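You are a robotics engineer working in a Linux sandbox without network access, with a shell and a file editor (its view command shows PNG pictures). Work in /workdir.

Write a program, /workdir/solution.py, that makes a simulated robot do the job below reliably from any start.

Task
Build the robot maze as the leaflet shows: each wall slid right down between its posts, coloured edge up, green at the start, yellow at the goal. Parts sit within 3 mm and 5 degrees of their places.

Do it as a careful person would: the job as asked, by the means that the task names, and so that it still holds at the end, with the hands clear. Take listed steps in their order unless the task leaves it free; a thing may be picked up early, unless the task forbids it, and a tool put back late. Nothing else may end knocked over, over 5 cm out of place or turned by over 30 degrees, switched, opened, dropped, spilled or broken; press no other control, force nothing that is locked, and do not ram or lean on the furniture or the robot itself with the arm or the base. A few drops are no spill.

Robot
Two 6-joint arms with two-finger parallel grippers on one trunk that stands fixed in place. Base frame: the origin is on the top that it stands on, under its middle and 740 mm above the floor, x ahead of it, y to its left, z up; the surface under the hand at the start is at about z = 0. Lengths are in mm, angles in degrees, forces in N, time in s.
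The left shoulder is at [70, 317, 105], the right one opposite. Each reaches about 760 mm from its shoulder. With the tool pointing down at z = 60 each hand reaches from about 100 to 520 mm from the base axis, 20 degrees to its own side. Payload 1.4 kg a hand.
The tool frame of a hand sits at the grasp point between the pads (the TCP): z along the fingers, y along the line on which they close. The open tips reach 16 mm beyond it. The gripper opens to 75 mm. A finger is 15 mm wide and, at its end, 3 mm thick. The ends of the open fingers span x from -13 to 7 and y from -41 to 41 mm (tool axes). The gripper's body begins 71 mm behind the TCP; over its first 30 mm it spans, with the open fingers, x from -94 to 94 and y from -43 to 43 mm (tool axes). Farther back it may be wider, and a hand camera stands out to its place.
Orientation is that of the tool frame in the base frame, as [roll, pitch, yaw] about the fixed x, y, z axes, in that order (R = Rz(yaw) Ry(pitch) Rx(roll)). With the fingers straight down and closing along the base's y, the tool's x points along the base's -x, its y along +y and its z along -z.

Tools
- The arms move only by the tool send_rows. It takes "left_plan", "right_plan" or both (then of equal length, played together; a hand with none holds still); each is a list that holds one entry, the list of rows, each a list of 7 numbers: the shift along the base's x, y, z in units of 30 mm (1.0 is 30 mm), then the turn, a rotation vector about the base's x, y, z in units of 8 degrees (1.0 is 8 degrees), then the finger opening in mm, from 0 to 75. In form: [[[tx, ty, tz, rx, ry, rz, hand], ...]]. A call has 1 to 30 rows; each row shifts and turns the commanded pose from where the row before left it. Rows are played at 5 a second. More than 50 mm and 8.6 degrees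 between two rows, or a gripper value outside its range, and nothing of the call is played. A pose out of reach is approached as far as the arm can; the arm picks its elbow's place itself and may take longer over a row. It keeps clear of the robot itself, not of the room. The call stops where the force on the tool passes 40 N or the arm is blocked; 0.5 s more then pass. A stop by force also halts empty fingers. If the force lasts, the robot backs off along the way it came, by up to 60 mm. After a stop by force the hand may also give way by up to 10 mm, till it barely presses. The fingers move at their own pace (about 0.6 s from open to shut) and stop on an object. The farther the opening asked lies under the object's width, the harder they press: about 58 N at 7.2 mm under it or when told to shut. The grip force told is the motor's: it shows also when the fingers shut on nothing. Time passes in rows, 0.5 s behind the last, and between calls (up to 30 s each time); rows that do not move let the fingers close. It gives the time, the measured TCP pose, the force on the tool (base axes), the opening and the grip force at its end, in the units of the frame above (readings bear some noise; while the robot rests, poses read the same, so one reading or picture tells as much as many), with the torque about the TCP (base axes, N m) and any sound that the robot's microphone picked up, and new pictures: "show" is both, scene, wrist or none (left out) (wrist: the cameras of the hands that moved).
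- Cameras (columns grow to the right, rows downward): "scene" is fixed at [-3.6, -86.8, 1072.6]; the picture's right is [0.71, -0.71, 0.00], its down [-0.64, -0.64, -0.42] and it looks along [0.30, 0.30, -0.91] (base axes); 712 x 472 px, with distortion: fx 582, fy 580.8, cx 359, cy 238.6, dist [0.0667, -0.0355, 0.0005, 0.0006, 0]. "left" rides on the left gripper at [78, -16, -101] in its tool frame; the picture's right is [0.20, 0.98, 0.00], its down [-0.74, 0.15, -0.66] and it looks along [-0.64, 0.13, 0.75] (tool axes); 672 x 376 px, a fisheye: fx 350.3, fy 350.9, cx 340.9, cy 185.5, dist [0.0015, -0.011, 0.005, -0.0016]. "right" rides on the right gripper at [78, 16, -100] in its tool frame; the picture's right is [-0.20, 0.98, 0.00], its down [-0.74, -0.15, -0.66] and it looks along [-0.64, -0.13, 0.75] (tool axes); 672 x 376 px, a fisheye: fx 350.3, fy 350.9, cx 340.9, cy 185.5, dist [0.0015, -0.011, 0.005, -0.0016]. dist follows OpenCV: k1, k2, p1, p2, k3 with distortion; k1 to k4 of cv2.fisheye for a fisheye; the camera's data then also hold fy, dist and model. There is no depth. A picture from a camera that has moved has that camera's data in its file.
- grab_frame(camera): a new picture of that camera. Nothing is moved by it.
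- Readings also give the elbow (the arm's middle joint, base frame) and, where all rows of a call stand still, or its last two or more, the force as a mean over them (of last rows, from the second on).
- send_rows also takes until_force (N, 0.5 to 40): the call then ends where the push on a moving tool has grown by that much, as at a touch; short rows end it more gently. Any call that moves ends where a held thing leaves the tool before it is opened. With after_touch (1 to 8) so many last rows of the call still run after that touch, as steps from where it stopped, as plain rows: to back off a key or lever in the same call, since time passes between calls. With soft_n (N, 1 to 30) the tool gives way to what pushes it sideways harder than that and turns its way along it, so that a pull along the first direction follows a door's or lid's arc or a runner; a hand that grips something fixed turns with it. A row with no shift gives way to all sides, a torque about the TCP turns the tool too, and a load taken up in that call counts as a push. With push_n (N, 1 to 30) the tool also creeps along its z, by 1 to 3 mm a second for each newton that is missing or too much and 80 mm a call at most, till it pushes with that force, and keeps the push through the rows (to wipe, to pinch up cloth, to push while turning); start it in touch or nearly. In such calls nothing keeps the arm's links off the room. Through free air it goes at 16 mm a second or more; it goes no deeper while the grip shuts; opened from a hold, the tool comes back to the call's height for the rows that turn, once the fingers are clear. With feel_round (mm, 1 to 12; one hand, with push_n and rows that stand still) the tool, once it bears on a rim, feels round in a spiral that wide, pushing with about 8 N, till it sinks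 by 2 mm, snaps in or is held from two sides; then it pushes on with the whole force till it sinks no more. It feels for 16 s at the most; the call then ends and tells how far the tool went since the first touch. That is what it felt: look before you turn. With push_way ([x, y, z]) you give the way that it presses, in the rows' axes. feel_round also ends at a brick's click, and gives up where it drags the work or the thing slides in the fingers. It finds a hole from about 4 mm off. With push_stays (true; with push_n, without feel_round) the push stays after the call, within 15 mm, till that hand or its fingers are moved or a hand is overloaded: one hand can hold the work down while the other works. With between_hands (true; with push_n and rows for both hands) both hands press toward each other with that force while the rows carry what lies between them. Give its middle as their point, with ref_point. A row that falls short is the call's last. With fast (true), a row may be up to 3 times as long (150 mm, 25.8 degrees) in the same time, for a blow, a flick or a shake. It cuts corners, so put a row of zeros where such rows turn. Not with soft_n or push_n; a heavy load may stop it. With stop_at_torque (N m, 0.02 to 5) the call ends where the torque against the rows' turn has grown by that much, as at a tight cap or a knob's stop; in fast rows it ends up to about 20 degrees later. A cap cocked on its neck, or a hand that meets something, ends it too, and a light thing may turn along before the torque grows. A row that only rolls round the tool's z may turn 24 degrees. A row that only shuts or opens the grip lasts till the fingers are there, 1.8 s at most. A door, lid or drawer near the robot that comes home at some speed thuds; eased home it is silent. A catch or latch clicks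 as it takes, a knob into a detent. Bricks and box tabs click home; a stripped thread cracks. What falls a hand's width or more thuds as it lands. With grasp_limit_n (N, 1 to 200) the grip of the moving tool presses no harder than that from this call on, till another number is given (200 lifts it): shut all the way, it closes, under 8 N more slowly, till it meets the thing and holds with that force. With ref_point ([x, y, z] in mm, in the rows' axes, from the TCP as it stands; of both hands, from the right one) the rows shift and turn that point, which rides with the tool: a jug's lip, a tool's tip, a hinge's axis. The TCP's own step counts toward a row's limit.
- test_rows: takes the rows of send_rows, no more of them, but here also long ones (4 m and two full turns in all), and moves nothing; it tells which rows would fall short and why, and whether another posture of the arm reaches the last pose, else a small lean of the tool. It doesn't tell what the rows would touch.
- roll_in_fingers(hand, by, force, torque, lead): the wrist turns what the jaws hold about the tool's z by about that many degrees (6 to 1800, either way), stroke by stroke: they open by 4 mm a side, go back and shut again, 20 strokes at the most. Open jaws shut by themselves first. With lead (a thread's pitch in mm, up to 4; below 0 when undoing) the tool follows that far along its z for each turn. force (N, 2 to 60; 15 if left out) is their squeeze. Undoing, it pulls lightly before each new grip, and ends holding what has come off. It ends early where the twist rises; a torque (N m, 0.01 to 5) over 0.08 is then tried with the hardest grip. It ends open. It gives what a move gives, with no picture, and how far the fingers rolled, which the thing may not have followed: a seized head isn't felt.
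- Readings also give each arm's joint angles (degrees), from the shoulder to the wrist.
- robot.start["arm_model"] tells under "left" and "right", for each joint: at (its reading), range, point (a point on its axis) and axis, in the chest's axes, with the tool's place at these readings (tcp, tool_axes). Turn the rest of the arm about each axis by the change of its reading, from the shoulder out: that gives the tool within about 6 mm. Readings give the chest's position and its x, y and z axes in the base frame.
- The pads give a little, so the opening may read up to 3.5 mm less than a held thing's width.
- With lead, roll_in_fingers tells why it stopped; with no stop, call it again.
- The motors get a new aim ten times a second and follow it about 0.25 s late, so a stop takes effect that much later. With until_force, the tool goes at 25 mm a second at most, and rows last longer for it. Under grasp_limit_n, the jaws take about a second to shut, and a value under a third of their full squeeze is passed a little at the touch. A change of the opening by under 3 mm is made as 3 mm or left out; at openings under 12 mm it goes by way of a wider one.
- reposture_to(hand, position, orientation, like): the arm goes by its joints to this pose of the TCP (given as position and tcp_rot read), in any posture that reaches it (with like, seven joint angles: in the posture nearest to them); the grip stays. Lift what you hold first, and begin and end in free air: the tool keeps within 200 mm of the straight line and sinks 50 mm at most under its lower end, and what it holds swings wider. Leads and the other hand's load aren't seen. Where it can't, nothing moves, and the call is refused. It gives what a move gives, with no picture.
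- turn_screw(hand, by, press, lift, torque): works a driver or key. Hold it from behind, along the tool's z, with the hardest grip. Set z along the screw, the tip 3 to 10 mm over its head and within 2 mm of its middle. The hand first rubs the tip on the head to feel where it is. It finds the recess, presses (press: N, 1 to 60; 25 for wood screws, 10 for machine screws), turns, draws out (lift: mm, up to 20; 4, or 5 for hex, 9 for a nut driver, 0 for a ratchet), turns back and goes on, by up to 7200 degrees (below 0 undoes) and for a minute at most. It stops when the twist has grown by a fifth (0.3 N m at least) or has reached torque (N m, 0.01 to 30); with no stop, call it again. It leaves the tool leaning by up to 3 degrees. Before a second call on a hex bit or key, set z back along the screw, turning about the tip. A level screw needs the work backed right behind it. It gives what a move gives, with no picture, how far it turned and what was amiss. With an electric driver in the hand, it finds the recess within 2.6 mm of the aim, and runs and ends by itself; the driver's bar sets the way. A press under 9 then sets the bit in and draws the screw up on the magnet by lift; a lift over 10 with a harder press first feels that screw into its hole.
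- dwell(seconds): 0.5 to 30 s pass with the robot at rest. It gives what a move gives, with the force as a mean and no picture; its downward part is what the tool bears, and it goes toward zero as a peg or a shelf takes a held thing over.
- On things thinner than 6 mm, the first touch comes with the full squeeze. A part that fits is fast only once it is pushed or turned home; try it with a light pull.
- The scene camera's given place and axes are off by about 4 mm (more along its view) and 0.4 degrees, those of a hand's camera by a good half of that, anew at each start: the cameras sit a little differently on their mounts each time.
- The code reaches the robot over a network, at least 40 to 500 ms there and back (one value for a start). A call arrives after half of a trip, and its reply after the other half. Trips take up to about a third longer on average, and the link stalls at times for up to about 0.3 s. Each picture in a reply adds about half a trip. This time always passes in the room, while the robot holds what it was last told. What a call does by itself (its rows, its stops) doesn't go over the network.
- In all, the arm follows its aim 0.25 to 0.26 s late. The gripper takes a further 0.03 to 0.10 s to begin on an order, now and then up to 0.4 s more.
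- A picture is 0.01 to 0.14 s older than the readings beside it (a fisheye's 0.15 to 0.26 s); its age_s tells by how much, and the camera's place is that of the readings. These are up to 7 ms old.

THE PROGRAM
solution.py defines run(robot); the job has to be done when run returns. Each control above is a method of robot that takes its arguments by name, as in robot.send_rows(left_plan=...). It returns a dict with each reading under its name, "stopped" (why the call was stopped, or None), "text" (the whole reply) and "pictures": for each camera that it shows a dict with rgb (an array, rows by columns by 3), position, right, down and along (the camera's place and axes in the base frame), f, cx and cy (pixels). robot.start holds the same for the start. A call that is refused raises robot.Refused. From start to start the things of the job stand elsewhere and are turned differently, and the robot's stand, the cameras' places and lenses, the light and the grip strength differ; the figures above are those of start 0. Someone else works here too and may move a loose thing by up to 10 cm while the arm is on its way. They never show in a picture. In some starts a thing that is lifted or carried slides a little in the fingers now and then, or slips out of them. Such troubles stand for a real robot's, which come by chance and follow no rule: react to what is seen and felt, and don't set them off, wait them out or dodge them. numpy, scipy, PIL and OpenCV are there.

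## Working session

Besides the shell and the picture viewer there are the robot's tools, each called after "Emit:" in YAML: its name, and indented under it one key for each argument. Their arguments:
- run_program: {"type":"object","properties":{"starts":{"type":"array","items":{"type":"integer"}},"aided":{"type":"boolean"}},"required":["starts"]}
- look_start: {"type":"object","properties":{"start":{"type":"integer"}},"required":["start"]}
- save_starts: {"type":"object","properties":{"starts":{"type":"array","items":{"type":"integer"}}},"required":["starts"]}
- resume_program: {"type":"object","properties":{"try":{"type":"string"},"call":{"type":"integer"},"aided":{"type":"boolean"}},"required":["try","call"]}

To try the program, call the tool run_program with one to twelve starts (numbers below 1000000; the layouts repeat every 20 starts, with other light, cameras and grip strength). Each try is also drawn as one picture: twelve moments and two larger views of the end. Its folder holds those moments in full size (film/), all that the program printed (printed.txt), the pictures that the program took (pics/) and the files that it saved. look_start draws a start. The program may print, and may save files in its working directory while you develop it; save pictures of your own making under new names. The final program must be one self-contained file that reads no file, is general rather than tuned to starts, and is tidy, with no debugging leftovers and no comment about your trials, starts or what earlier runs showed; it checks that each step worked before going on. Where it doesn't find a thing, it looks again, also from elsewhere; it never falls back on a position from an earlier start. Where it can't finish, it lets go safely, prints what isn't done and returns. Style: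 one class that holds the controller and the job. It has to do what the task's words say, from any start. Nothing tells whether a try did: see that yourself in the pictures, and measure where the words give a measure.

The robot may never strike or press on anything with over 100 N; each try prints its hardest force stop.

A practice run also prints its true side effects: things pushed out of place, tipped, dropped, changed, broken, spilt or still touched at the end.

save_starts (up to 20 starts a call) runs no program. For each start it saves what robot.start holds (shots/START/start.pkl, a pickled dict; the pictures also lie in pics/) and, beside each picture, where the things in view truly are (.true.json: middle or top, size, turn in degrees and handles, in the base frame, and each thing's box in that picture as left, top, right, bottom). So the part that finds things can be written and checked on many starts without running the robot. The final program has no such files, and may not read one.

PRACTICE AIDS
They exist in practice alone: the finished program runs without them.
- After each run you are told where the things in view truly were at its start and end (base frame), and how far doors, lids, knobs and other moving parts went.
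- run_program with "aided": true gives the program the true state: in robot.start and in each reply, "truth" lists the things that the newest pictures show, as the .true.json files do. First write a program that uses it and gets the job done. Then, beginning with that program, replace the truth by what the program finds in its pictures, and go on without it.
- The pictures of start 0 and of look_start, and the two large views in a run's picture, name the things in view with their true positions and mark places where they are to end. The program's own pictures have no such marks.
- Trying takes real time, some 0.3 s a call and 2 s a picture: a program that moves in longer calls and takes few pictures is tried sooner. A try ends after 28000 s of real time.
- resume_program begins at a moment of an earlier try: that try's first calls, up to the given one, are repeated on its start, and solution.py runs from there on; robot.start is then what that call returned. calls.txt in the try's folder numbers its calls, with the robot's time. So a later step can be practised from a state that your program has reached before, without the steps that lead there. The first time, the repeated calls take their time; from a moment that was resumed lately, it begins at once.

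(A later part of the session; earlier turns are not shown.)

Emit:
run_program:
  starts: [13,14,15,16,17,18,19,20,23,25,30,21]

```text
start 13: the program ran to its end; ended at 359 s after 145 calls; force stops 0; side effects: none; picture: runs/008_start13/film.png
truly, at the start (base frame, mm): red-topped wall middle [206.0, 510.0, 23.0], turned 96.0 degrees; red-topped wall middle [234.0, 54.0, 23.0], turned -90.0 degrees; red-topped wall middle [280.0, 506.0, 23.0], turned -90.0 degrees; red-topped wall middle [326.0, 54.0, 23.0], turned -90.0 degrees; yellow-topped wall middle [234.0, 506.0, 23.0], turned -90.0 degrees; green-topped wall middle [280.0, 54.0, 23.0], turned -90.0 degrees; red-topped wall middle [326.0, 506.0, 23.0], turned -90.0 degrees; red-topped wall middle [372.0, 506.0, 23.0], turned -90.0 degrees; red-topped wall middle [188.0, 54.0, 23.0], turned -90.0 degrees; red-topped wall middle [372.0, 54.0, 23.0], turned -90.0 degrees; leaflet middle [537.0, -450.0, 133.0], turned -90.0 degrees; red scrap tray middle [265.0, -185.0, 13.0], turned -90.0 degrees; new servo middle [225.0, -470.0, 24.0], turned -82.0 degrees; burnt servo middle [355.0, -565.0, 24.0], turned -102.0 degrees; scanner head middle [234.0, -565.0, 19.0], turned -75.0 degrees
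truly, at the end (base frame, mm): red-topped wall middle [235.0, 325.0, 28.0], turned 0.0 degrees; red-topped wall middle [235.0, 145.0, 28.0], turned 0.0 degrees; red-topped wall middle [325.0, 415.0, 28.0], turned -180.0 degrees; red-topped wall middle [325.0, 235.0, 28.0], turned 0.0 degrees; yellow-topped wall middle [370.0, 190.0, 28.0], turned 90.0 degrees; green-topped wall middle [235.0, 415.0, 28.0], turned 0.0 degrees; red-topped wall middle [370.0, 370.0, 28.0], turned -90.0 degrees; red-topped wall middle [370.0, 280.0, 28.0], turned 90.0 degrees; red-topped wall middle [190.0, 280.0, 28.0], turned -90.0 degrees; red-topped wall middle [190.0, 190.0, 28.0], turned -90.0 degrees; leaflet middle [537.0, -450.0, 133.0], turned -90.0 degrees; red scrap tray middle [265.0, -185.0, 13.0], turned -90.0 degrees; new servo middle [225.0, -470.0, 24.0], turned -82.0 degrees; burnt servo middle [355.0, -565.0, 24.0], turned -102.0 degrees; scanner head middle [234.0, -565.0, 19.0], turned -75.0 degrees
                                                                                                                                                                                                                                                                                                                                                                                                                                                                                                                                                                                                                                                                                                                                                                                                                                                                                                                                                                                                                                                                                                                                                                                                                                                                                                                                                                                                                                   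                                                                                                                                                                                                                                                                                                                                                                                                                                                                                                                                                                                                                                                                                                                                                                                                                                                                                                                                                                                                                                                                                                                                                
real 366 cpu 29

start 14: the program ran to its end; ended at 405 s after 160 calls; force stops 0; side effects: none; picture: runs/008_start14/film.png
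truly, at the start (base frame, mm): red-topped wall middle [188.0, 506.0, 23.0], turned -90.0 degrees; red-topped wall middle [234.0, 54.0, 23.0], turned -90.0 degrees; red-topped wall middle [280.0, 506.0, 23.0], turned -90.0 degrees; red-topped wall middle [326.0, 54.0, 23.0], turned -90.0 degrees; yellow-topped wall middle [234.0, 506.0, 23.0], turned -90.0 degrees; green-topped wall middle [280.0, 54.0, 23.0], turned -90.0 degrees; red-topped wall middle [326.0, 506.0, 23.0], turned -90.0 degrees; red-topped wall middle [372.0, 506.0, 23.0], turned -90.0 degrees; red-topped wall middle [188.0, 54.0, 23.0], turned -90.0 degrees; red-topped wall middle [372.0, 54.0, 23.0], turned -90.0 degrees; leaflet middle [537.0, -450.0, 133.0], turned -90.0 degrees; red scrap tray middle [265.0, -185.0, 13.0], turned -90.0 degrees; new servo middle [225.0, -470.0, 24.0], turned -82.0 degrees; burnt servo middle [355.0, -565.0, 24.0], turned -102.0 degrees; scanner head middle [234.0, -565.0, 19.0], turned -75.0 degrees
truly, at the end (base frame, mm): red-topped wall middle [190.0, 280.0, 28.0], turned 90.0 degrees; red-topped wall middle [235.0, 145.0, 28.0], turned 0.0 degrees; red-topped wall middle [235.0, 325.0, 28.0], turned -180.0 degrees; red-topped wall middle [325.0, 235.0, 28.0], turned 0.0 degrees; yellow-topped wall middle [370.0, 190.0, 28.0], turned 90.0 degrees; green-topped wall middle [235.0, 415.0, 28.0], turned 0.0 degrees; red-topped wall middle [325.0, 415.0, 28.0], turned -179.0 degrees; red-topped wall middle [370.0, 370.0, 28.0], turned -90.0 degrees; red-topped wall middle [190.0, 190.0, 28.0], turned -90.0 degrees; red-topped wall middle [370.0, 280.0, 28.0], turned -90.0 degrees; leaflet middle [537.0, -450.0, 133.0], turned -90.0 degrees; red scrap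 tray middle [265.0, -185.0, 13.0], turned -90.0 degrees; new servo middle [225.0, -470.0, 24.0], turned -82.0 degrees; burnt servo middle [355.0, -565.0, 24.0], turned -102.0 degrees; scanner head middle [234.0, -565.0, 19.0], turned -75.0 degrees
                                                                                                                                                                                                                                                                                                                                                                                                                                                                                                                                                                                                                                                                                                                                                                                                                                                                                                                                                                                                                                                                                                                                                                                                                                                                                                                                                                                                                                                                                                                                                                                                                                                                                                                                                                                                                                                                                                                                                                                                                                                                                                                                                                                                                                       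                                                                                                                                                                                                                                                                                                                                            
real 421 cpu 32

start 15: the program ran to its end; ended at 377 s after 146 calls; force stops 0; side effects: none; picture: runs/008_start15/film.png
truly, at the start (base frame, mm): red-topped wall middle [238.0, 506.0, 23.0], turned -90.0 degrees; red-topped wall middle [284.0, 54.0, 23.0], turned -90.0 degrees; red-topped wall middle [330.0, 506.0, 23.0], turned -90.0 degrees; red-topped wall middle [376.0, 54.0, 23.0], turned -90.0 degrees; yellow-topped wall middle [284.0, 506.0, 23.0], turned -90.0 degrees; green-topped wall middle [330.0, 54.0, 23.0], turned -90.0 degrees; red-topped wall middle [376.0, 506.0, 23.0], turned -90.0 degrees; red-topped wall middle [422.0, 506.0, 23.0], turned -90.0 degrees; red-topped wall middle [238.0, 54.0, 23.0], turned -90.0 degrees; red-topped wall middle [422.0, 54.0, 23.0], turned -90.0 degrees; red scrap tray middle [315.0, -185.0, 13.0], turned -90.0 degrees; new servo middle [275.0, -470.0, 24.0], turned -82.0 degrees; leaflet middle [587.0, -450.0, 133.0], turned -90.0 degrees; burnt servo middle [405.0, -565.0, 24.0], turned -102.0 degrees; scanner head middle [284.0, -565.0, 19.0], turned -75.0 degrees
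truly, at the end (base frame, mm): red-topped wall middle [285.0, 325.0, 28.0], turned -180.0 degrees; red-topped wall middle [285.0, 145.0, 28.0], turned 0.0 degrees; red-topped wall middle [375.0, 415.0, 28.0], turned -180.0 degrees; red-topped wall middle [375.0, 235.0, 28.0], turned 0.0 degrees; yellow-topped wall middle [420.0, 190.0, 28.0], turned 90.0 degrees; green-topped wall middle [285.0, 415.0, 28.0], turned 0.0 degrees; red-topped wall middle [420.0, 370.0, 28.0], turned -90.0 degrees; red-topped wall middle [420.0, 280.0, 28.0], turned 90.0 degrees; red-topped wall middle [240.0, 280.0, 28.0], turned -90.0 degrees; red-topped wall middle [240.0, 190.0, 28.0], turned -89.0 degrees; red scrap tray middle [315.0, -185.0, 13.0], turned -90.0 degrees; new servo middle [275.0, -470.0, 24.0], turned -82.0 degrees; leaflet middle [587.0, -450.0, 133.0], turned -90.0 degrees; burnt servo middle [405.0, -565.0, 24.0], turned -102.0 degrees; scanner head middle [284.0, -565.0, 19.0], turned -75.0 degrees
                                                                                                                                                                                                                                                                                                                                                                                                                                                                                                                                                                                                                                                                                                                                                                                                                                                                                                                                                                                                                                                                                                                                                                                                                                                                                                                                                                                                                                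                                                                                                                                                                                                                                                                                                                                                                                                                                                                                                                                                                                                                                                                                                                                                                                                                                                                                                                                                                                                                                                                                                                                                   
real 387 cpu 31

start 16: the program ran to its end; ended at 438 s after 159 calls; force stops 0; side effects: none; picture: runs/008_start16/film.png
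truly, at the start (base frame, mm): red-topped wall middle [238.0, 506.0, 23.0], turned -90.0 degrees; red-topped wall middle [284.0, 54.0, 23.0], turned -90.0 degrees; red-topped wall middle [330.0, 506.0, 23.0], turned -90.0 degrees; red-topped wall middle [376.0, 54.0, 23.0], turned -90.0 degrees; yellow-topped wall middle [284.0, 506.0, 23.0], turned -90.0 degrees; green-topped wall middle [330.0, 54.0, 23.0], turned -90.0 degrees; red-topped wall middle [376.0, 506.0, 23.0], turned -90.0 degrees; red-topped wall middle [422.0, 506.0, 23.0], turned -90.0 degrees; red-topped wall middle [238.0, 54.0, 23.0], turned -90.0 degrees; red-topped wall middle [406.0, 29.0, 23.0], turned 90.0 degrees; red scrap tray middle [315.0, -185.0, 13.0], turned -90.0 degrees; new servo middle [275.0, -470.0, 24.0], turned -82.0 degrees; leaflet middle [587.0, -450.0, 133.0], turned -90.0 degrees; burnt servo middle [405.0, -565.0, 24.0], turned -102.0 degrees; scanner head middle [284.0, -565.0, 19.0], turned -75.0 degrees
truly, at the end (base frame, mm): red-topped wall middle [285.0, 325.0, 28.0], turned -180.0 degrees; red-topped wall middle [285.0, 145.0, 28.0], turned 0.0 degrees; red-topped wall middle [375.0, 415.0, 28.0], turned -180.0 degrees; red-topped wall middle [375.0, 235.0, 28.0], turned 0.0 degrees; yellow-topped wall middle [420.0, 190.0, 28.0], turned 91.0 degrees; green-topped wall middle [285.0, 415.0, 28.0], turned 0.0 degrees; red-topped wall middle [420.0, 370.0, 28.0], turned -90.0 degrees; red-topped wall middle [420.0, 280.0, 28.0], turned 90.0 degrees; red-topped wall middle [240.0, 280.0, 28.0], turned -90.0 degrees; red-topped wall middle [240.0, 190.0, 28.0], turned 90.0 degrees; red scrap tray middle [315.0, -185.0, 13.0], turned -90.0 degrees; new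 servo middle [275.0, -470.0, 24.0], turned -82.0 degrees; leaflet middle [587.0, -450.0, 133.0], turned -90.0 degrees; burnt servo middle [405.0, -565.0, 24.0], turned -102.0 degrees; scanner head middle [284.0, -565.0, 19.0], turned -75.0 degrees
                                                                                                                                                                                                                                                                                                                                                                                                                                                                                                                                                                                                                                                                                                                                                                                                                                                                                                                                                                                                                                                                                                                                                                                                                                                                                                                                                                                                                                                                                                                                                                                                                                                                                                                                                                                                                                                                                                                                                                                                                                                                                                                                                                                                                                       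                                                                                                                                                                                                                                                                                                                                            
real 420 cpu 25

start 17: the program ran to its end; ended at 377 s after 155 calls; force stops 0; side effects: none; picture: runs/008_start17/film.png
truly, at the start (base frame, mm): red-topped wall middle [238.0, 506.0, 23.0], turned -90.0 degrees; red-topped wall middle [284.0, 54.0, 23.0], turned -90.0 degrees; red-topped wall middle [330.0, 506.0, 23.0], turned -90.0 degrees; red-topped wall middle [376.0, 54.0, 23.0], turned -90.0 degrees; yellow-topped wall middle [284.0, 506.0, 23.0], turned -90.0 degrees; green-topped wall middle [330.0, 54.0, 23.0], turned -90.0 degrees; red-topped wall middle [376.0, 506.0, 23.0], turned -90.0 degrees; red-topped wall middle [422.0, 506.0, 23.0], turned -90.0 degrees; red-topped wall middle [238.0, 54.0, 23.0], turned -90.0 degrees; red-topped wall middle [422.0, 54.0, 23.0], turned -90.0 degrees; red scrap tray middle [315.0, -185.0, 13.0], turned -90.0 degrees; new servo middle [275.0, -470.0, 24.0], turned -82.0 degrees; leaflet middle [587.0, -450.0, 133.0], turned -90.0 degrees; burnt servo middle [405.0, -565.0, 24.0], turned -102.0 degrees; scanner head middle [284.0, -565.0, 19.0], turned -75.0 degrees
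truly, at the end (base frame, mm): red-topped wall middle [285.0, 325.0, 28.0], turned -180.0 degrees; red-topped wall middle [285.0, 145.0, 28.0], turned 0.0 degrees; red-topped wall middle [375.0, 415.0, 28.0], turned -180.0 degrees; red-topped wall middle [375.0, 235.0, 28.0], turned 0.0 degrees; yellow-topped wall middle [420.0, 190.0, 28.0], turned 90.0 degrees; green-topped wall middle [285.0, 415.0, 28.0], turned 0.0 degrees; red-topped wall middle [420.0, 371.0, 43.0], turned -90.0 degrees; red-topped wall middle [420.0, 280.0, 28.0], turned 90.0 degrees; red-topped wall middle [240.0, 280.0, 28.0], turned -90.0 degrees; red-topped wall middle [240.0, 190.0, 28.0], turned -89.0 degrees; red scrap tray middle [315.0, -185.0, 13.0], turned -90.0 degrees; new servo middle [275.0, -470.0, 24.0], turned -82.0 degrees; leaflet middle [587.0, -450.0, 133.0], turned -90.0 degrees; burnt servo middle [405.0, -565.0, 24.0], turned -102.0 degrees; scanner head middle [284.0, -565.0, 19.0], turned -75.0 degrees
                                                                                                                                                                                                                                                                                                                                                                                                                                                                                                                                                                                                                                                                                                                                                                                                                                                                                                                                                                                                                                                                                                                                                                                                                                                                                                                                                                                                                                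                                                                                                                                                                                                                                                                                                                                                                                                                                                                                                                                                                                                                                                                                                                                                                                                                                                                                                                                                                                                                                                                                                                                                   
real 397 cpu 26

start 18: the program ran to its end; ended at 400 s after 149 calls; force stops 0; side effects: none; picture: runs/008_start18/film.png
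truly, at the start (base frame, mm): red-topped wall middle [238.0, 506.0, 23.0], turned -90.0 degrees; red-topped wall middle [284.0, 54.0, 23.0], turned -90.0 degrees; red-topped wall middle [330.0, 506.0, 23.0], turned -90.0 degrees; red-topped wall middle [376.0, 54.0, 23.0], turned -90.0 degrees; yellow-topped wall middle [284.0, 506.0, 23.0], turned -90.0 degrees; green-topped wall middle [330.0, 54.0, 23.0], turned -90.0 degrees; red-topped wall middle [376.0, 506.0, 23.0], turned -90.0 degrees; red-topped wall middle [422.0, 506.0, 23.0], turned -90.0 degrees; red-topped wall middle [238.0, 54.0, 23.0], turned -90.0 degrees; red-topped wall middle [422.0, 54.0, 23.0], turned -90.0 degrees; red scrap tray middle [315.0, -185.0, 13.0], turned -90.0 degrees; new servo middle [275.0, -470.0, 24.0], turned -82.0 degrees; leaflet middle [587.0, -450.0, 133.0], turned -90.0 degrees; burnt servo middle [405.0, -565.0, 24.0], turned -102.0 degrees; scanner head middle [284.0, -565.0, 19.0], turned -75.0 degrees
truly, at the end (base frame, mm): red-topped wall middle [240.0, 280.0, 28.0], turned 90.0 degrees; red-topped wall middle [285.0, 145.0, 28.0], turned 0.0 degrees; red-topped wall middle [285.0, 325.0, 28.0], turned -180.0 degrees; red-topped wall middle [375.0, 235.0, 28.0], turned 0.0 degrees; yellow-topped wall middle [420.0, 190.0, 28.0], turned 90.0 degrees; green-topped wall middle [285.0, 415.0, 28.0], turned 0.0 degrees; red-topped wall middle [375.0, 415.0, 28.0], turned -179.0 degrees; red-topped wall middle [420.0, 370.0, 28.0], turned -90.0 degrees; red-topped wall middle [240.0, 190.0, 28.0], turned -90.0 degrees; red-topped wall middle [420.0, 280.0, 28.0], turned -89.0 degrees; red scrap tray middle [315.0, -185.0, 13.0], turned -90.0 degrees; new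 servo middle [275.0, -470.0, 24.0], turned -82.0 degrees; leaflet middle [587.0, -450.0, 133.0], turned -90.0 degrees; burnt servo middle [405.0, -565.0, 24.0], turned -102.0 degrees; scanner head middle [284.0, -565.0, 19.0], turned -75.0 degrees; leaflet middle [585.0, 322.0, 133.0], turned -91.0 degrees
                                                                                                                                                                                                                                                                                                                                                                                                                                                                                                                                                                                                                                                                                                                                                                                                                                                                                                                                                                                                                                                                                                                                                                                                                                                                                                                                                                                                                                                                                                                                                                                                                                                                                                                                                                                                                                                                                                                                                                                                                                                                                                                                                                           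                                                                                                                                                                                                                                                                                                                                                                                                        
real 394 cpu 28

start 19: the program ran to its end; ended at 444 s after 164 calls; force stops 0; side effects: none; picture: runs/008_start19/film.png
truly, at the start (base frame, mm): red-topped wall middle [238.0, 506.0, 23.0], turned -90.0 degrees; red-topped wall middle [284.0, 54.0, 23.0], turned -90.0 degrees; red-topped wall middle [330.0, 506.0, 23.0], turned -90.0 degrees; red-topped wall middle [376.0, 54.0, 23.0], turned -90.0 degrees; yellow-topped wall middle [284.0, 506.0, 23.0], turned -90.0 degrees; green-topped wall middle [330.0, 54.0, 23.0], turned -90.0 degrees; red-topped wall middle [376.0, 506.0, 23.0], turned -90.0 degrees; red-topped wall middle [422.0, 506.0, 23.0], turned -90.0 degrees; red-topped wall middle [238.0, 54.0, 23.0], turned -90.0 degrees; red-topped wall middle [422.0, 54.0, 23.0], turned -90.0 degrees; red scrap tray middle [315.0, -185.0, 13.0], turned -90.0 degrees; new servo middle [275.0, -470.0, 24.0], turned -82.0 degrees; leaflet middle [587.0, -450.0, 133.0], turned -90.0 degrees; burnt servo middle [405.0, -565.0, 24.0], turned -102.0 degrees; scanner head middle [284.0, -565.0, 19.0], turned -75.0 degrees
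truly, at the end (base frame, mm): red-topped wall middle [285.0, 325.0, 28.0], turned -180.0 degrees; red-topped wall middle [285.0, 145.0, 28.0], turned 0.0 degrees; red-topped wall middle [375.0, 415.0, 28.0], turned -180.0 degrees; red-topped wall middle [375.0, 235.0, 28.0], turned 0.0 degrees; yellow-topped wall middle [420.0, 190.0, 28.0], turned 90.0 degrees; green-topped wall middle [285.0, 415.0, 28.0], turned 1.0 degrees; red-topped wall middle [420.0, 370.0, 28.0], turned -90.0 degrees; red-topped wall middle [420.0, 280.0, 28.0], turned 90.0 degrees; red-topped wall middle [240.0, 280.0, 28.0], turned -90.0 degrees; red-topped wall middle [240.0, 190.0, 28.0], turned -90.0 degrees; red scrap tray middle [315.0, -185.0, 13.0], turned -90.0 degrees; new servo middle [275.0, -470.0, 24.0], turned -82.0 degrees; leaflet middle [587.0, -450.0, 133.0], turned -90.0 degrees; burnt servo middle [405.0, -565.0, 24.0], turned -102.0 degrees; scanner head middle [284.0, -565.0, 19.0], turned -75.0 degrees; leaflet middle [594.0, 344.0, 133.0], turned -88.0 degrees
                                                                                                                                                                                                                                                                                                                                                                                                                                                                                                                                                                                                                                                                                                                                                                                                                                                                                                                                                                                                                                                                                                                                                                                                                                                                                                                                                                    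                                                                                                                                                                                                                                                                                                                                                                                                                                                                                                                                                                                                                                                                                                                                                                                                                                                                                                                                                                                                                                                                                                                                                                                                               
real 421 cpu 31

start 20: the program ran to its end; ended at 351 s after 145 calls; force stops 0; side effects: none; picture: runs/008_start20/film.png
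truly, at the start (base frame, mm): red-topped wall middle [238.0, 506.0, 23.0], turned -90.0 degrees; red-topped wall middle [284.0, 54.0, 23.0], turned -90.0 degrees; red-topped wall middle [330.0, 506.0, 23.0], turned -90.0 degrees; red-topped wall middle [376.0, 54.0, 23.0], turned -90.0 degrees; yellow-topped wall middle [284.0, 506.0, 23.0], turned -90.0 degrees; green-topped wall middle [330.0, 54.0, 23.0], turned -90.0 degrees; red-topped wall middle [395.0, 473.0, 23.0], turned 98.0 degrees; red-topped wall middle [422.0, 506.0, 23.0], turned -90.0 degrees; red-topped wall middle [238.0, 54.0, 23.0], turned -90.0 degrees; red-topped wall middle [422.0, 54.0, 23.0], turned -90.0 degrees; red scrap tray middle [315.0, -185.0, 13.0], turned -90.0 degrees; new servo middle [275.0, -470.0, 24.0], turned -82.0 degrees; leaflet middle [587.0, -450.0, 133.0], turned -90.0 degrees; burnt servo middle [405.0, -565.0, 24.0], turned -102.0 degrees; scanner head middle [284.0, -565.0, 19.0], turned -75.0 degrees
truly, at the end (base frame, mm): red-topped wall middle [285.0, 325.0, 28.0], turned -180.0 degrees; red-topped wall middle [285.0, 145.0, 28.0], turned 0.0 degrees; red-topped wall middle [375.0, 415.0, 28.0], turned -179.0 degrees; red-topped wall middle [375.0, 235.0, 28.0], turned 0.0 degrees; yellow-topped wall middle [420.0, 190.0, 28.0], turned 90.0 degrees; green-topped wall middle [285.0, 415.0, 28.0], turned 0.0 degrees; red-topped wall middle [420.0, 280.0, 28.0], turned -90.0 degrees; red-topped wall middle [420.0, 370.0, 28.0], turned -90.0 degrees; red-topped wall middle [240.0, 280.0, 28.0], turned -90.0 degrees; red-topped wall middle [240.0, 189.0, 28.0], turned -90.0 degrees; red scrap tray middle [315.0, -185.0, 13.0], turned -90.0 degrees; new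 servo middle [275.0, -470.0, 24.0], turned -82.0 degrees; leaflet middle [587.0, -450.0, 133.0], turned -90.0 degrees; burnt servo middle [405.0, -565.0, 24.0], turned -102.0 degrees; scanner head middle [284.0, -565.0, 19.0], turned -75.0 degrees
                                                                                                                                                                                                                                                                                                                                                                                                                                                                                                                                                                                                                                                                                                                                                                                                                                                                                                                                                                                                                                                                                                                                                                                                                                                                                                                                                                                                                                                                                                                                                                                                                                                                                                                                                                                                                                                                                                                                                                                                                                                                                                                                                                                                                                       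                                                                                                                                                                                                                                                                                                                                            
real 368 cpu 24

start 23: the program ran to its end; ended at 417 s after 150 calls; force stops 0; side effects: none; picture: runs/008_start23/film.png
truly, at the start (base frame, mm): red-topped wall middle [188.0, 506.0, 23.0], turned -90.0 degrees; red-topped wall middle [234.0, 54.0, 23.0], turned -90.0 degrees; red-topped wall middle [280.0, 506.0, 23.0], turned -90.0 degrees; red-topped wall middle [326.0, 54.0, 23.0], turned -90.0 degrees; yellow-topped wall middle [234.0, 506.0, 23.0], turned -90.0 degrees; green-topped wall middle [280.0, 54.0, 23.0], turned -90.0 degrees; red-topped wall middle [326.0, 506.0, 23.0], turned -90.0 degrees; red-topped wall middle [372.0, 506.0, 23.0], turned -90.0 degrees; red-topped wall middle [188.0, 54.0, 23.0], turned -90.0 degrees; red-topped wall middle [372.0, 54.0, 23.0], turned -90.0 degrees; leaflet middle [537.0, -450.0, 133.0], turned -90.0 degrees; red scrap tray middle [265.0, -185.0, 13.0], turned -90.0 degrees; new servo middle [225.0, -470.0, 24.0], turned -82.0 degrees; burnt servo middle [355.0, -565.0, 24.0], turned -102.0 degrees; scanner head middle [234.0, -565.0, 19.0], turned -75.0 degrees
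truly, at the end (base frame, mm): red-topped wall middle [190.0, 280.0, 28.0], turned 90.0 degrees; red-topped wall middle [235.0, 145.0, 28.0], turned 0.0 degrees; red-topped wall middle [235.0, 325.0, 28.0], turned -179.0 degrees; red-topped wall middle [325.0, 235.0, 28.0], turned 0.0 degrees; yellow-topped wall middle [370.0, 190.0, 28.0], turned 91.0 degrees; green-topped wall middle [235.0, 415.0, 28.0], turned 1.0 degrees; red-topped wall middle [325.0, 415.0, 28.0], turned -180.0 degrees; red-topped wall middle [370.0, 370.0, 28.0], turned -90.0 degrees; red-topped wall middle [190.0, 190.0, 28.0], turned -89.0 degrees; red-topped wall middle [370.0, 280.0, 28.0], turned -90.0 degrees; leaflet middle [537.0, -450.0, 133.0], turned -90.0 degrees; red scrap tray middle [265.0, -185.0, 13.0], turned -90.0 degrees; new servo middle [225.0, -470.0, 24.0], turned -82.0 degrees; burnt servo middle [355.0, -565.0, 24.0], turned -102.0 degrees; scanner head middle [234.0, -565.0, 19.0], turned -75.0 degrees
                                                                                                                                                                                                                                                                                                                                                                                                                                                                                                                                                                                                                                                                                                                                                                                                                                                                                                                                                                                                                                                                                                                                                                                                                                                                                                                                                                                                                                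                                                                                                                                                                                                                                                                                                                                                                                                                                                                                                                                                                                                                                                                                                                                                                                                                                                                                                                                                                                                                                                                                                                                                   
real 409 cpu 26

start 25: the program ran to its end; ended at 424 s after 145 calls; force stops 0; side effects: none; picture: runs/008_start25/film.png
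truly, at the start (base frame, mm): red-topped wall middle [238.0, 506.0, 23.0], turned -90.0 degrees; red-topped wall middle [284.0, 54.0, 23.0], turned -90.0 degrees; red-topped wall middle [330.0, 506.0, 23.0], turned -90.0 degrees; red-topped wall middle [376.0, 54.0, 23.0], turned -90.0 degrees; yellow-topped wall middle [284.0, 506.0, 23.0], turned -90.0 degrees; green-topped wall middle [330.0, 54.0, 23.0], turned -90.0 degrees; red-topped wall middle [376.0, 506.0, 23.0], turned -90.0 degrees; red-topped wall middle [422.0, 506.0, 23.0], turned -90.0 degrees; red-topped wall middle [238.0, 54.0, 23.0], turned -90.0 degrees; red-topped wall middle [422.0, 54.0, 23.0], turned -90.0 degrees; red scrap tray middle [315.0, -185.0, 13.0], turned -90.0 degrees; new servo middle [275.0, -470.0, 24.0], turned -82.0 degrees; leaflet middle [587.0, -450.0, 133.0], turned -90.0 degrees; burnt servo middle [405.0, -565.0, 24.0], turned -102.0 degrees; scanner head middle [284.0, -565.0, 19.0], turned -75.0 degrees
truly, at the end (base frame, mm): red-topped wall middle [285.0, 325.0, 28.0], turned -180.0 degrees; red-topped wall middle [285.0, 145.0, 28.0], turned 0.0 degrees; red-topped wall middle [375.0, 415.0, 28.0], turned -180.0 degrees; red-topped wall middle [375.0, 235.0, 28.0], turned 0.0 degrees; yellow-topped wall middle [420.0, 190.0, 28.0], turned 90.0 degrees; green-topped wall middle [285.0, 415.0, 28.0], turned 0.0 degrees; red-topped wall middle [420.0, 370.0, 28.0], turned -90.0 degrees; red-topped wall middle [420.0, 280.0, 28.0], turned 90.0 degrees; red-topped wall middle [240.0, 280.0, 28.0], turned -90.0 degrees; red-topped wall middle [240.0, 190.0, 28.0], turned -90.0 degrees; red scrap tray middle [315.0, -185.0, 13.0], turned -90.0 degrees; new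 servo middle [275.0, -470.0, 24.0], turned -82.0 degrees; leaflet middle [587.0, -450.0, 133.0], turned -90.0 degrees; burnt servo middle [405.0, -565.0, 24.0], turned -102.0 degrees; scanner head middle [284.0, -565.0, 19.0], turned -75.0 degrees
                                                                                                                                                                                                                                                                                                                                                                                                                                                                                                                                                                                                                                                                                                                                                                                                                                                                                                                                                                                                                                                                                                                                                                                                                                                                                                                                                                                                                                                                                                                                                                                                                                                                                                                                                                                                                                                                                                                                                                                                                                                                                                                                                                                                                                       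                                                                                                                                                                                                                                                                                                                                            
real 397 cpu 24

start 30: the program ran to its end; ended at 360 s after 146 calls; force stops 0; side effects: none; picture: runs/008_start30/film.png
truly, at the start (base frame, mm): red-topped wall middle [238.0, 506.0, 23.0], turned -90.0 degrees; red-topped wall middle [284.0, 54.0, 23.0], turned -90.0 degrees; red-topped wall middle [330.0, 506.0, 23.0], turned -90.0 degrees; red-topped wall middle [376.0, 54.0, 23.0], turned -90.0 degrees; yellow-topped wall middle [284.0, 506.0, 23.0], turned -90.0 degrees; green-topped wall middle [330.0, 54.0, 23.0], turned -90.0 degrees; red-topped wall middle [376.0, 506.0, 23.0], turned -90.0 degrees; red-topped wall middle [422.0, 506.0, 23.0], turned -90.0 degrees; red-topped wall middle [238.0, 54.0, 23.0], turned -90.0 degrees; red-topped wall middle [422.0, 54.0, 23.0], turned -90.0 degrees; red scrap tray middle [315.0, -185.0, 13.0], turned -90.0 degrees; new servo middle [275.0, -470.0, 24.0], turned -82.0 degrees; leaflet middle [587.0, -450.0, 133.0], turned -90.0 degrees; burnt servo middle [405.0, -565.0, 24.0], turned -102.0 degrees; scanner head middle [284.0, -565.0, 19.0], turned -75.0 degrees
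truly, at the end (base frame, mm): red-topped wall middle [240.0, 280.0, 28.0], turned 90.0 degrees; red-topped wall middle [285.0, 145.0, 28.0], turned 0.0 degrees; red-topped wall middle [285.0, 325.0, 28.0], turned -180.0 degrees; red-topped wall middle [375.0, 235.0, 28.0], turned 0.0 degrees; yellow-topped wall middle [420.0, 190.0, 28.0], turned 91.0 degrees; green-topped wall middle [285.0, 415.0, 28.0], turned 0.0 degrees; red-topped wall middle [375.0, 415.0, 28.0], turned -180.0 degrees; red-topped wall middle [420.0, 370.0, 28.0], turned -90.0 degrees; red-topped wall middle [240.0, 190.0, 28.0], turned -90.0 degrees; red-topped wall middle [420.0, 280.0, 28.0], turned -90.0 degrees; red scrap tray middle [315.0, -185.0, 13.0], turned -90.0 degrees; new servo middle [275.0, -470.0, 24.0], turned -82.0 degrees; leaflet middle [587.0, -450.0, 133.0], turned -90.0 degrees; burnt servo middle [405.0, -565.0, 24.0], turned -102.0 degrees; scanner head middle [284.0, -565.0, 19.0], turned -75.0 degrees
                                                                                                                                                                                                                                                                                                                                                                                                                                                                                                                                                                                                                                                                                                                                                                                                                                                                                                                                                                                                                                                                                                                                                                                                                                                                                                                                                                                                                                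                                                                                                                                                                                                                                                                                                                                                                                                                                                                                                                                                                                                                                                                                                                                                                                                                                                                                                                                                                                                                                                                                                                                                   
real 368 cpu 24

start 21: the program ran to its end; ended at 374 s after 149 calls; force stops 0; side effects: none; picture: runs/008_start21/film.png
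truly, at the start (base frame, mm): red-topped wall middle [238.0, 506.0, 23.0], turned -90.0 degrees; red-topped wall middle [284.0, 54.0, 23.0], turned -90.0 degrees; red-topped wall middle [330.0, 506.0, 23.0], turned -90.0 degrees; red-topped wall middle [376.0, 54.0, 23.0], turned -90.0 degrees; yellow-topped wall middle [284.0, 506.0, 23.0], turned -90.0 degrees; green-topped wall middle [330.0, 54.0, 23.0], turned -90.0 degrees; red-topped wall middle [376.0, 506.0, 23.0], turned -90.0 degrees; red-topped wall middle [422.0, 506.0, 23.0], turned -90.0 degrees; red-topped wall middle [238.0, 54.0, 23.0], turned -90.0 degrees; red-topped wall middle [422.0, 54.0, 23.0], turned -90.0 degrees; red scrap tray middle [315.0, -185.0, 13.0], turned -90.0 degrees; new servo middle [275.0, -470.0, 24.0], turned -82.0 degrees; leaflet middle [587.0, -450.0, 133.0], turned -90.0 degrees; burnt servo middle [405.0, -565.0, 24.0], turned -102.0 degrees; scanner head middle [284.0, -565.0, 19.0], turned -75.0 degrees
truly, at the end (base frame, mm): red-topped wall middle [240.0, 280.0, 28.0], turned 90.0 degrees; red-topped wall middle [285.0, 145.0, 28.0], turned 0.0 degrees; red-topped wall middle [285.0, 325.0, 28.0], turned -180.0 degrees; red-topped wall middle [375.0, 235.0, 28.0], turned 0.0 degrees; yellow-topped wall middle [420.0, 190.0, 28.0], turned 90.0 degrees; green-topped wall middle [285.0, 415.0, 28.0], turned 0.0 degrees; red-topped wall middle [375.0, 415.0, 28.0], turned -180.0 degrees; red-topped wall middle [420.0, 370.0, 28.0], turned -90.0 degrees; red-topped wall middle [240.0, 190.0, 28.0], turned -90.0 degrees; red-topped wall middle [420.0, 280.0, 28.0], turned -90.0 degrees; red scrap tray middle [315.0, -185.0, 13.0], turned -90.0 degrees; new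 servo middle [275.0, -470.0, 24.0], turned -82.0 degrees; leaflet middle [587.0, -450.0, 133.0], turned -90.0 degrees; burnt servo middle [405.0, -565.0, 24.0], turned -102.0 degrees; scanner head middle [284.0, -565.0, 19.0], turned -75.0 degrees
                                                                                                                                                                                                                                                                                                                                                                                                                                                                                                                                                                                                                                                                                                                                                                                                                                                                                                                                                                                                                                                                                                                                                                                                                                                                                                                                                                                                                                                                                                                                                                                                                                                                                                                                                                                                                                                                                                                                                                                                                                                                                                                                                                                                                                       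                                                                                                                                                                                                                                                                                                                                            
real 388 cpu 25
```

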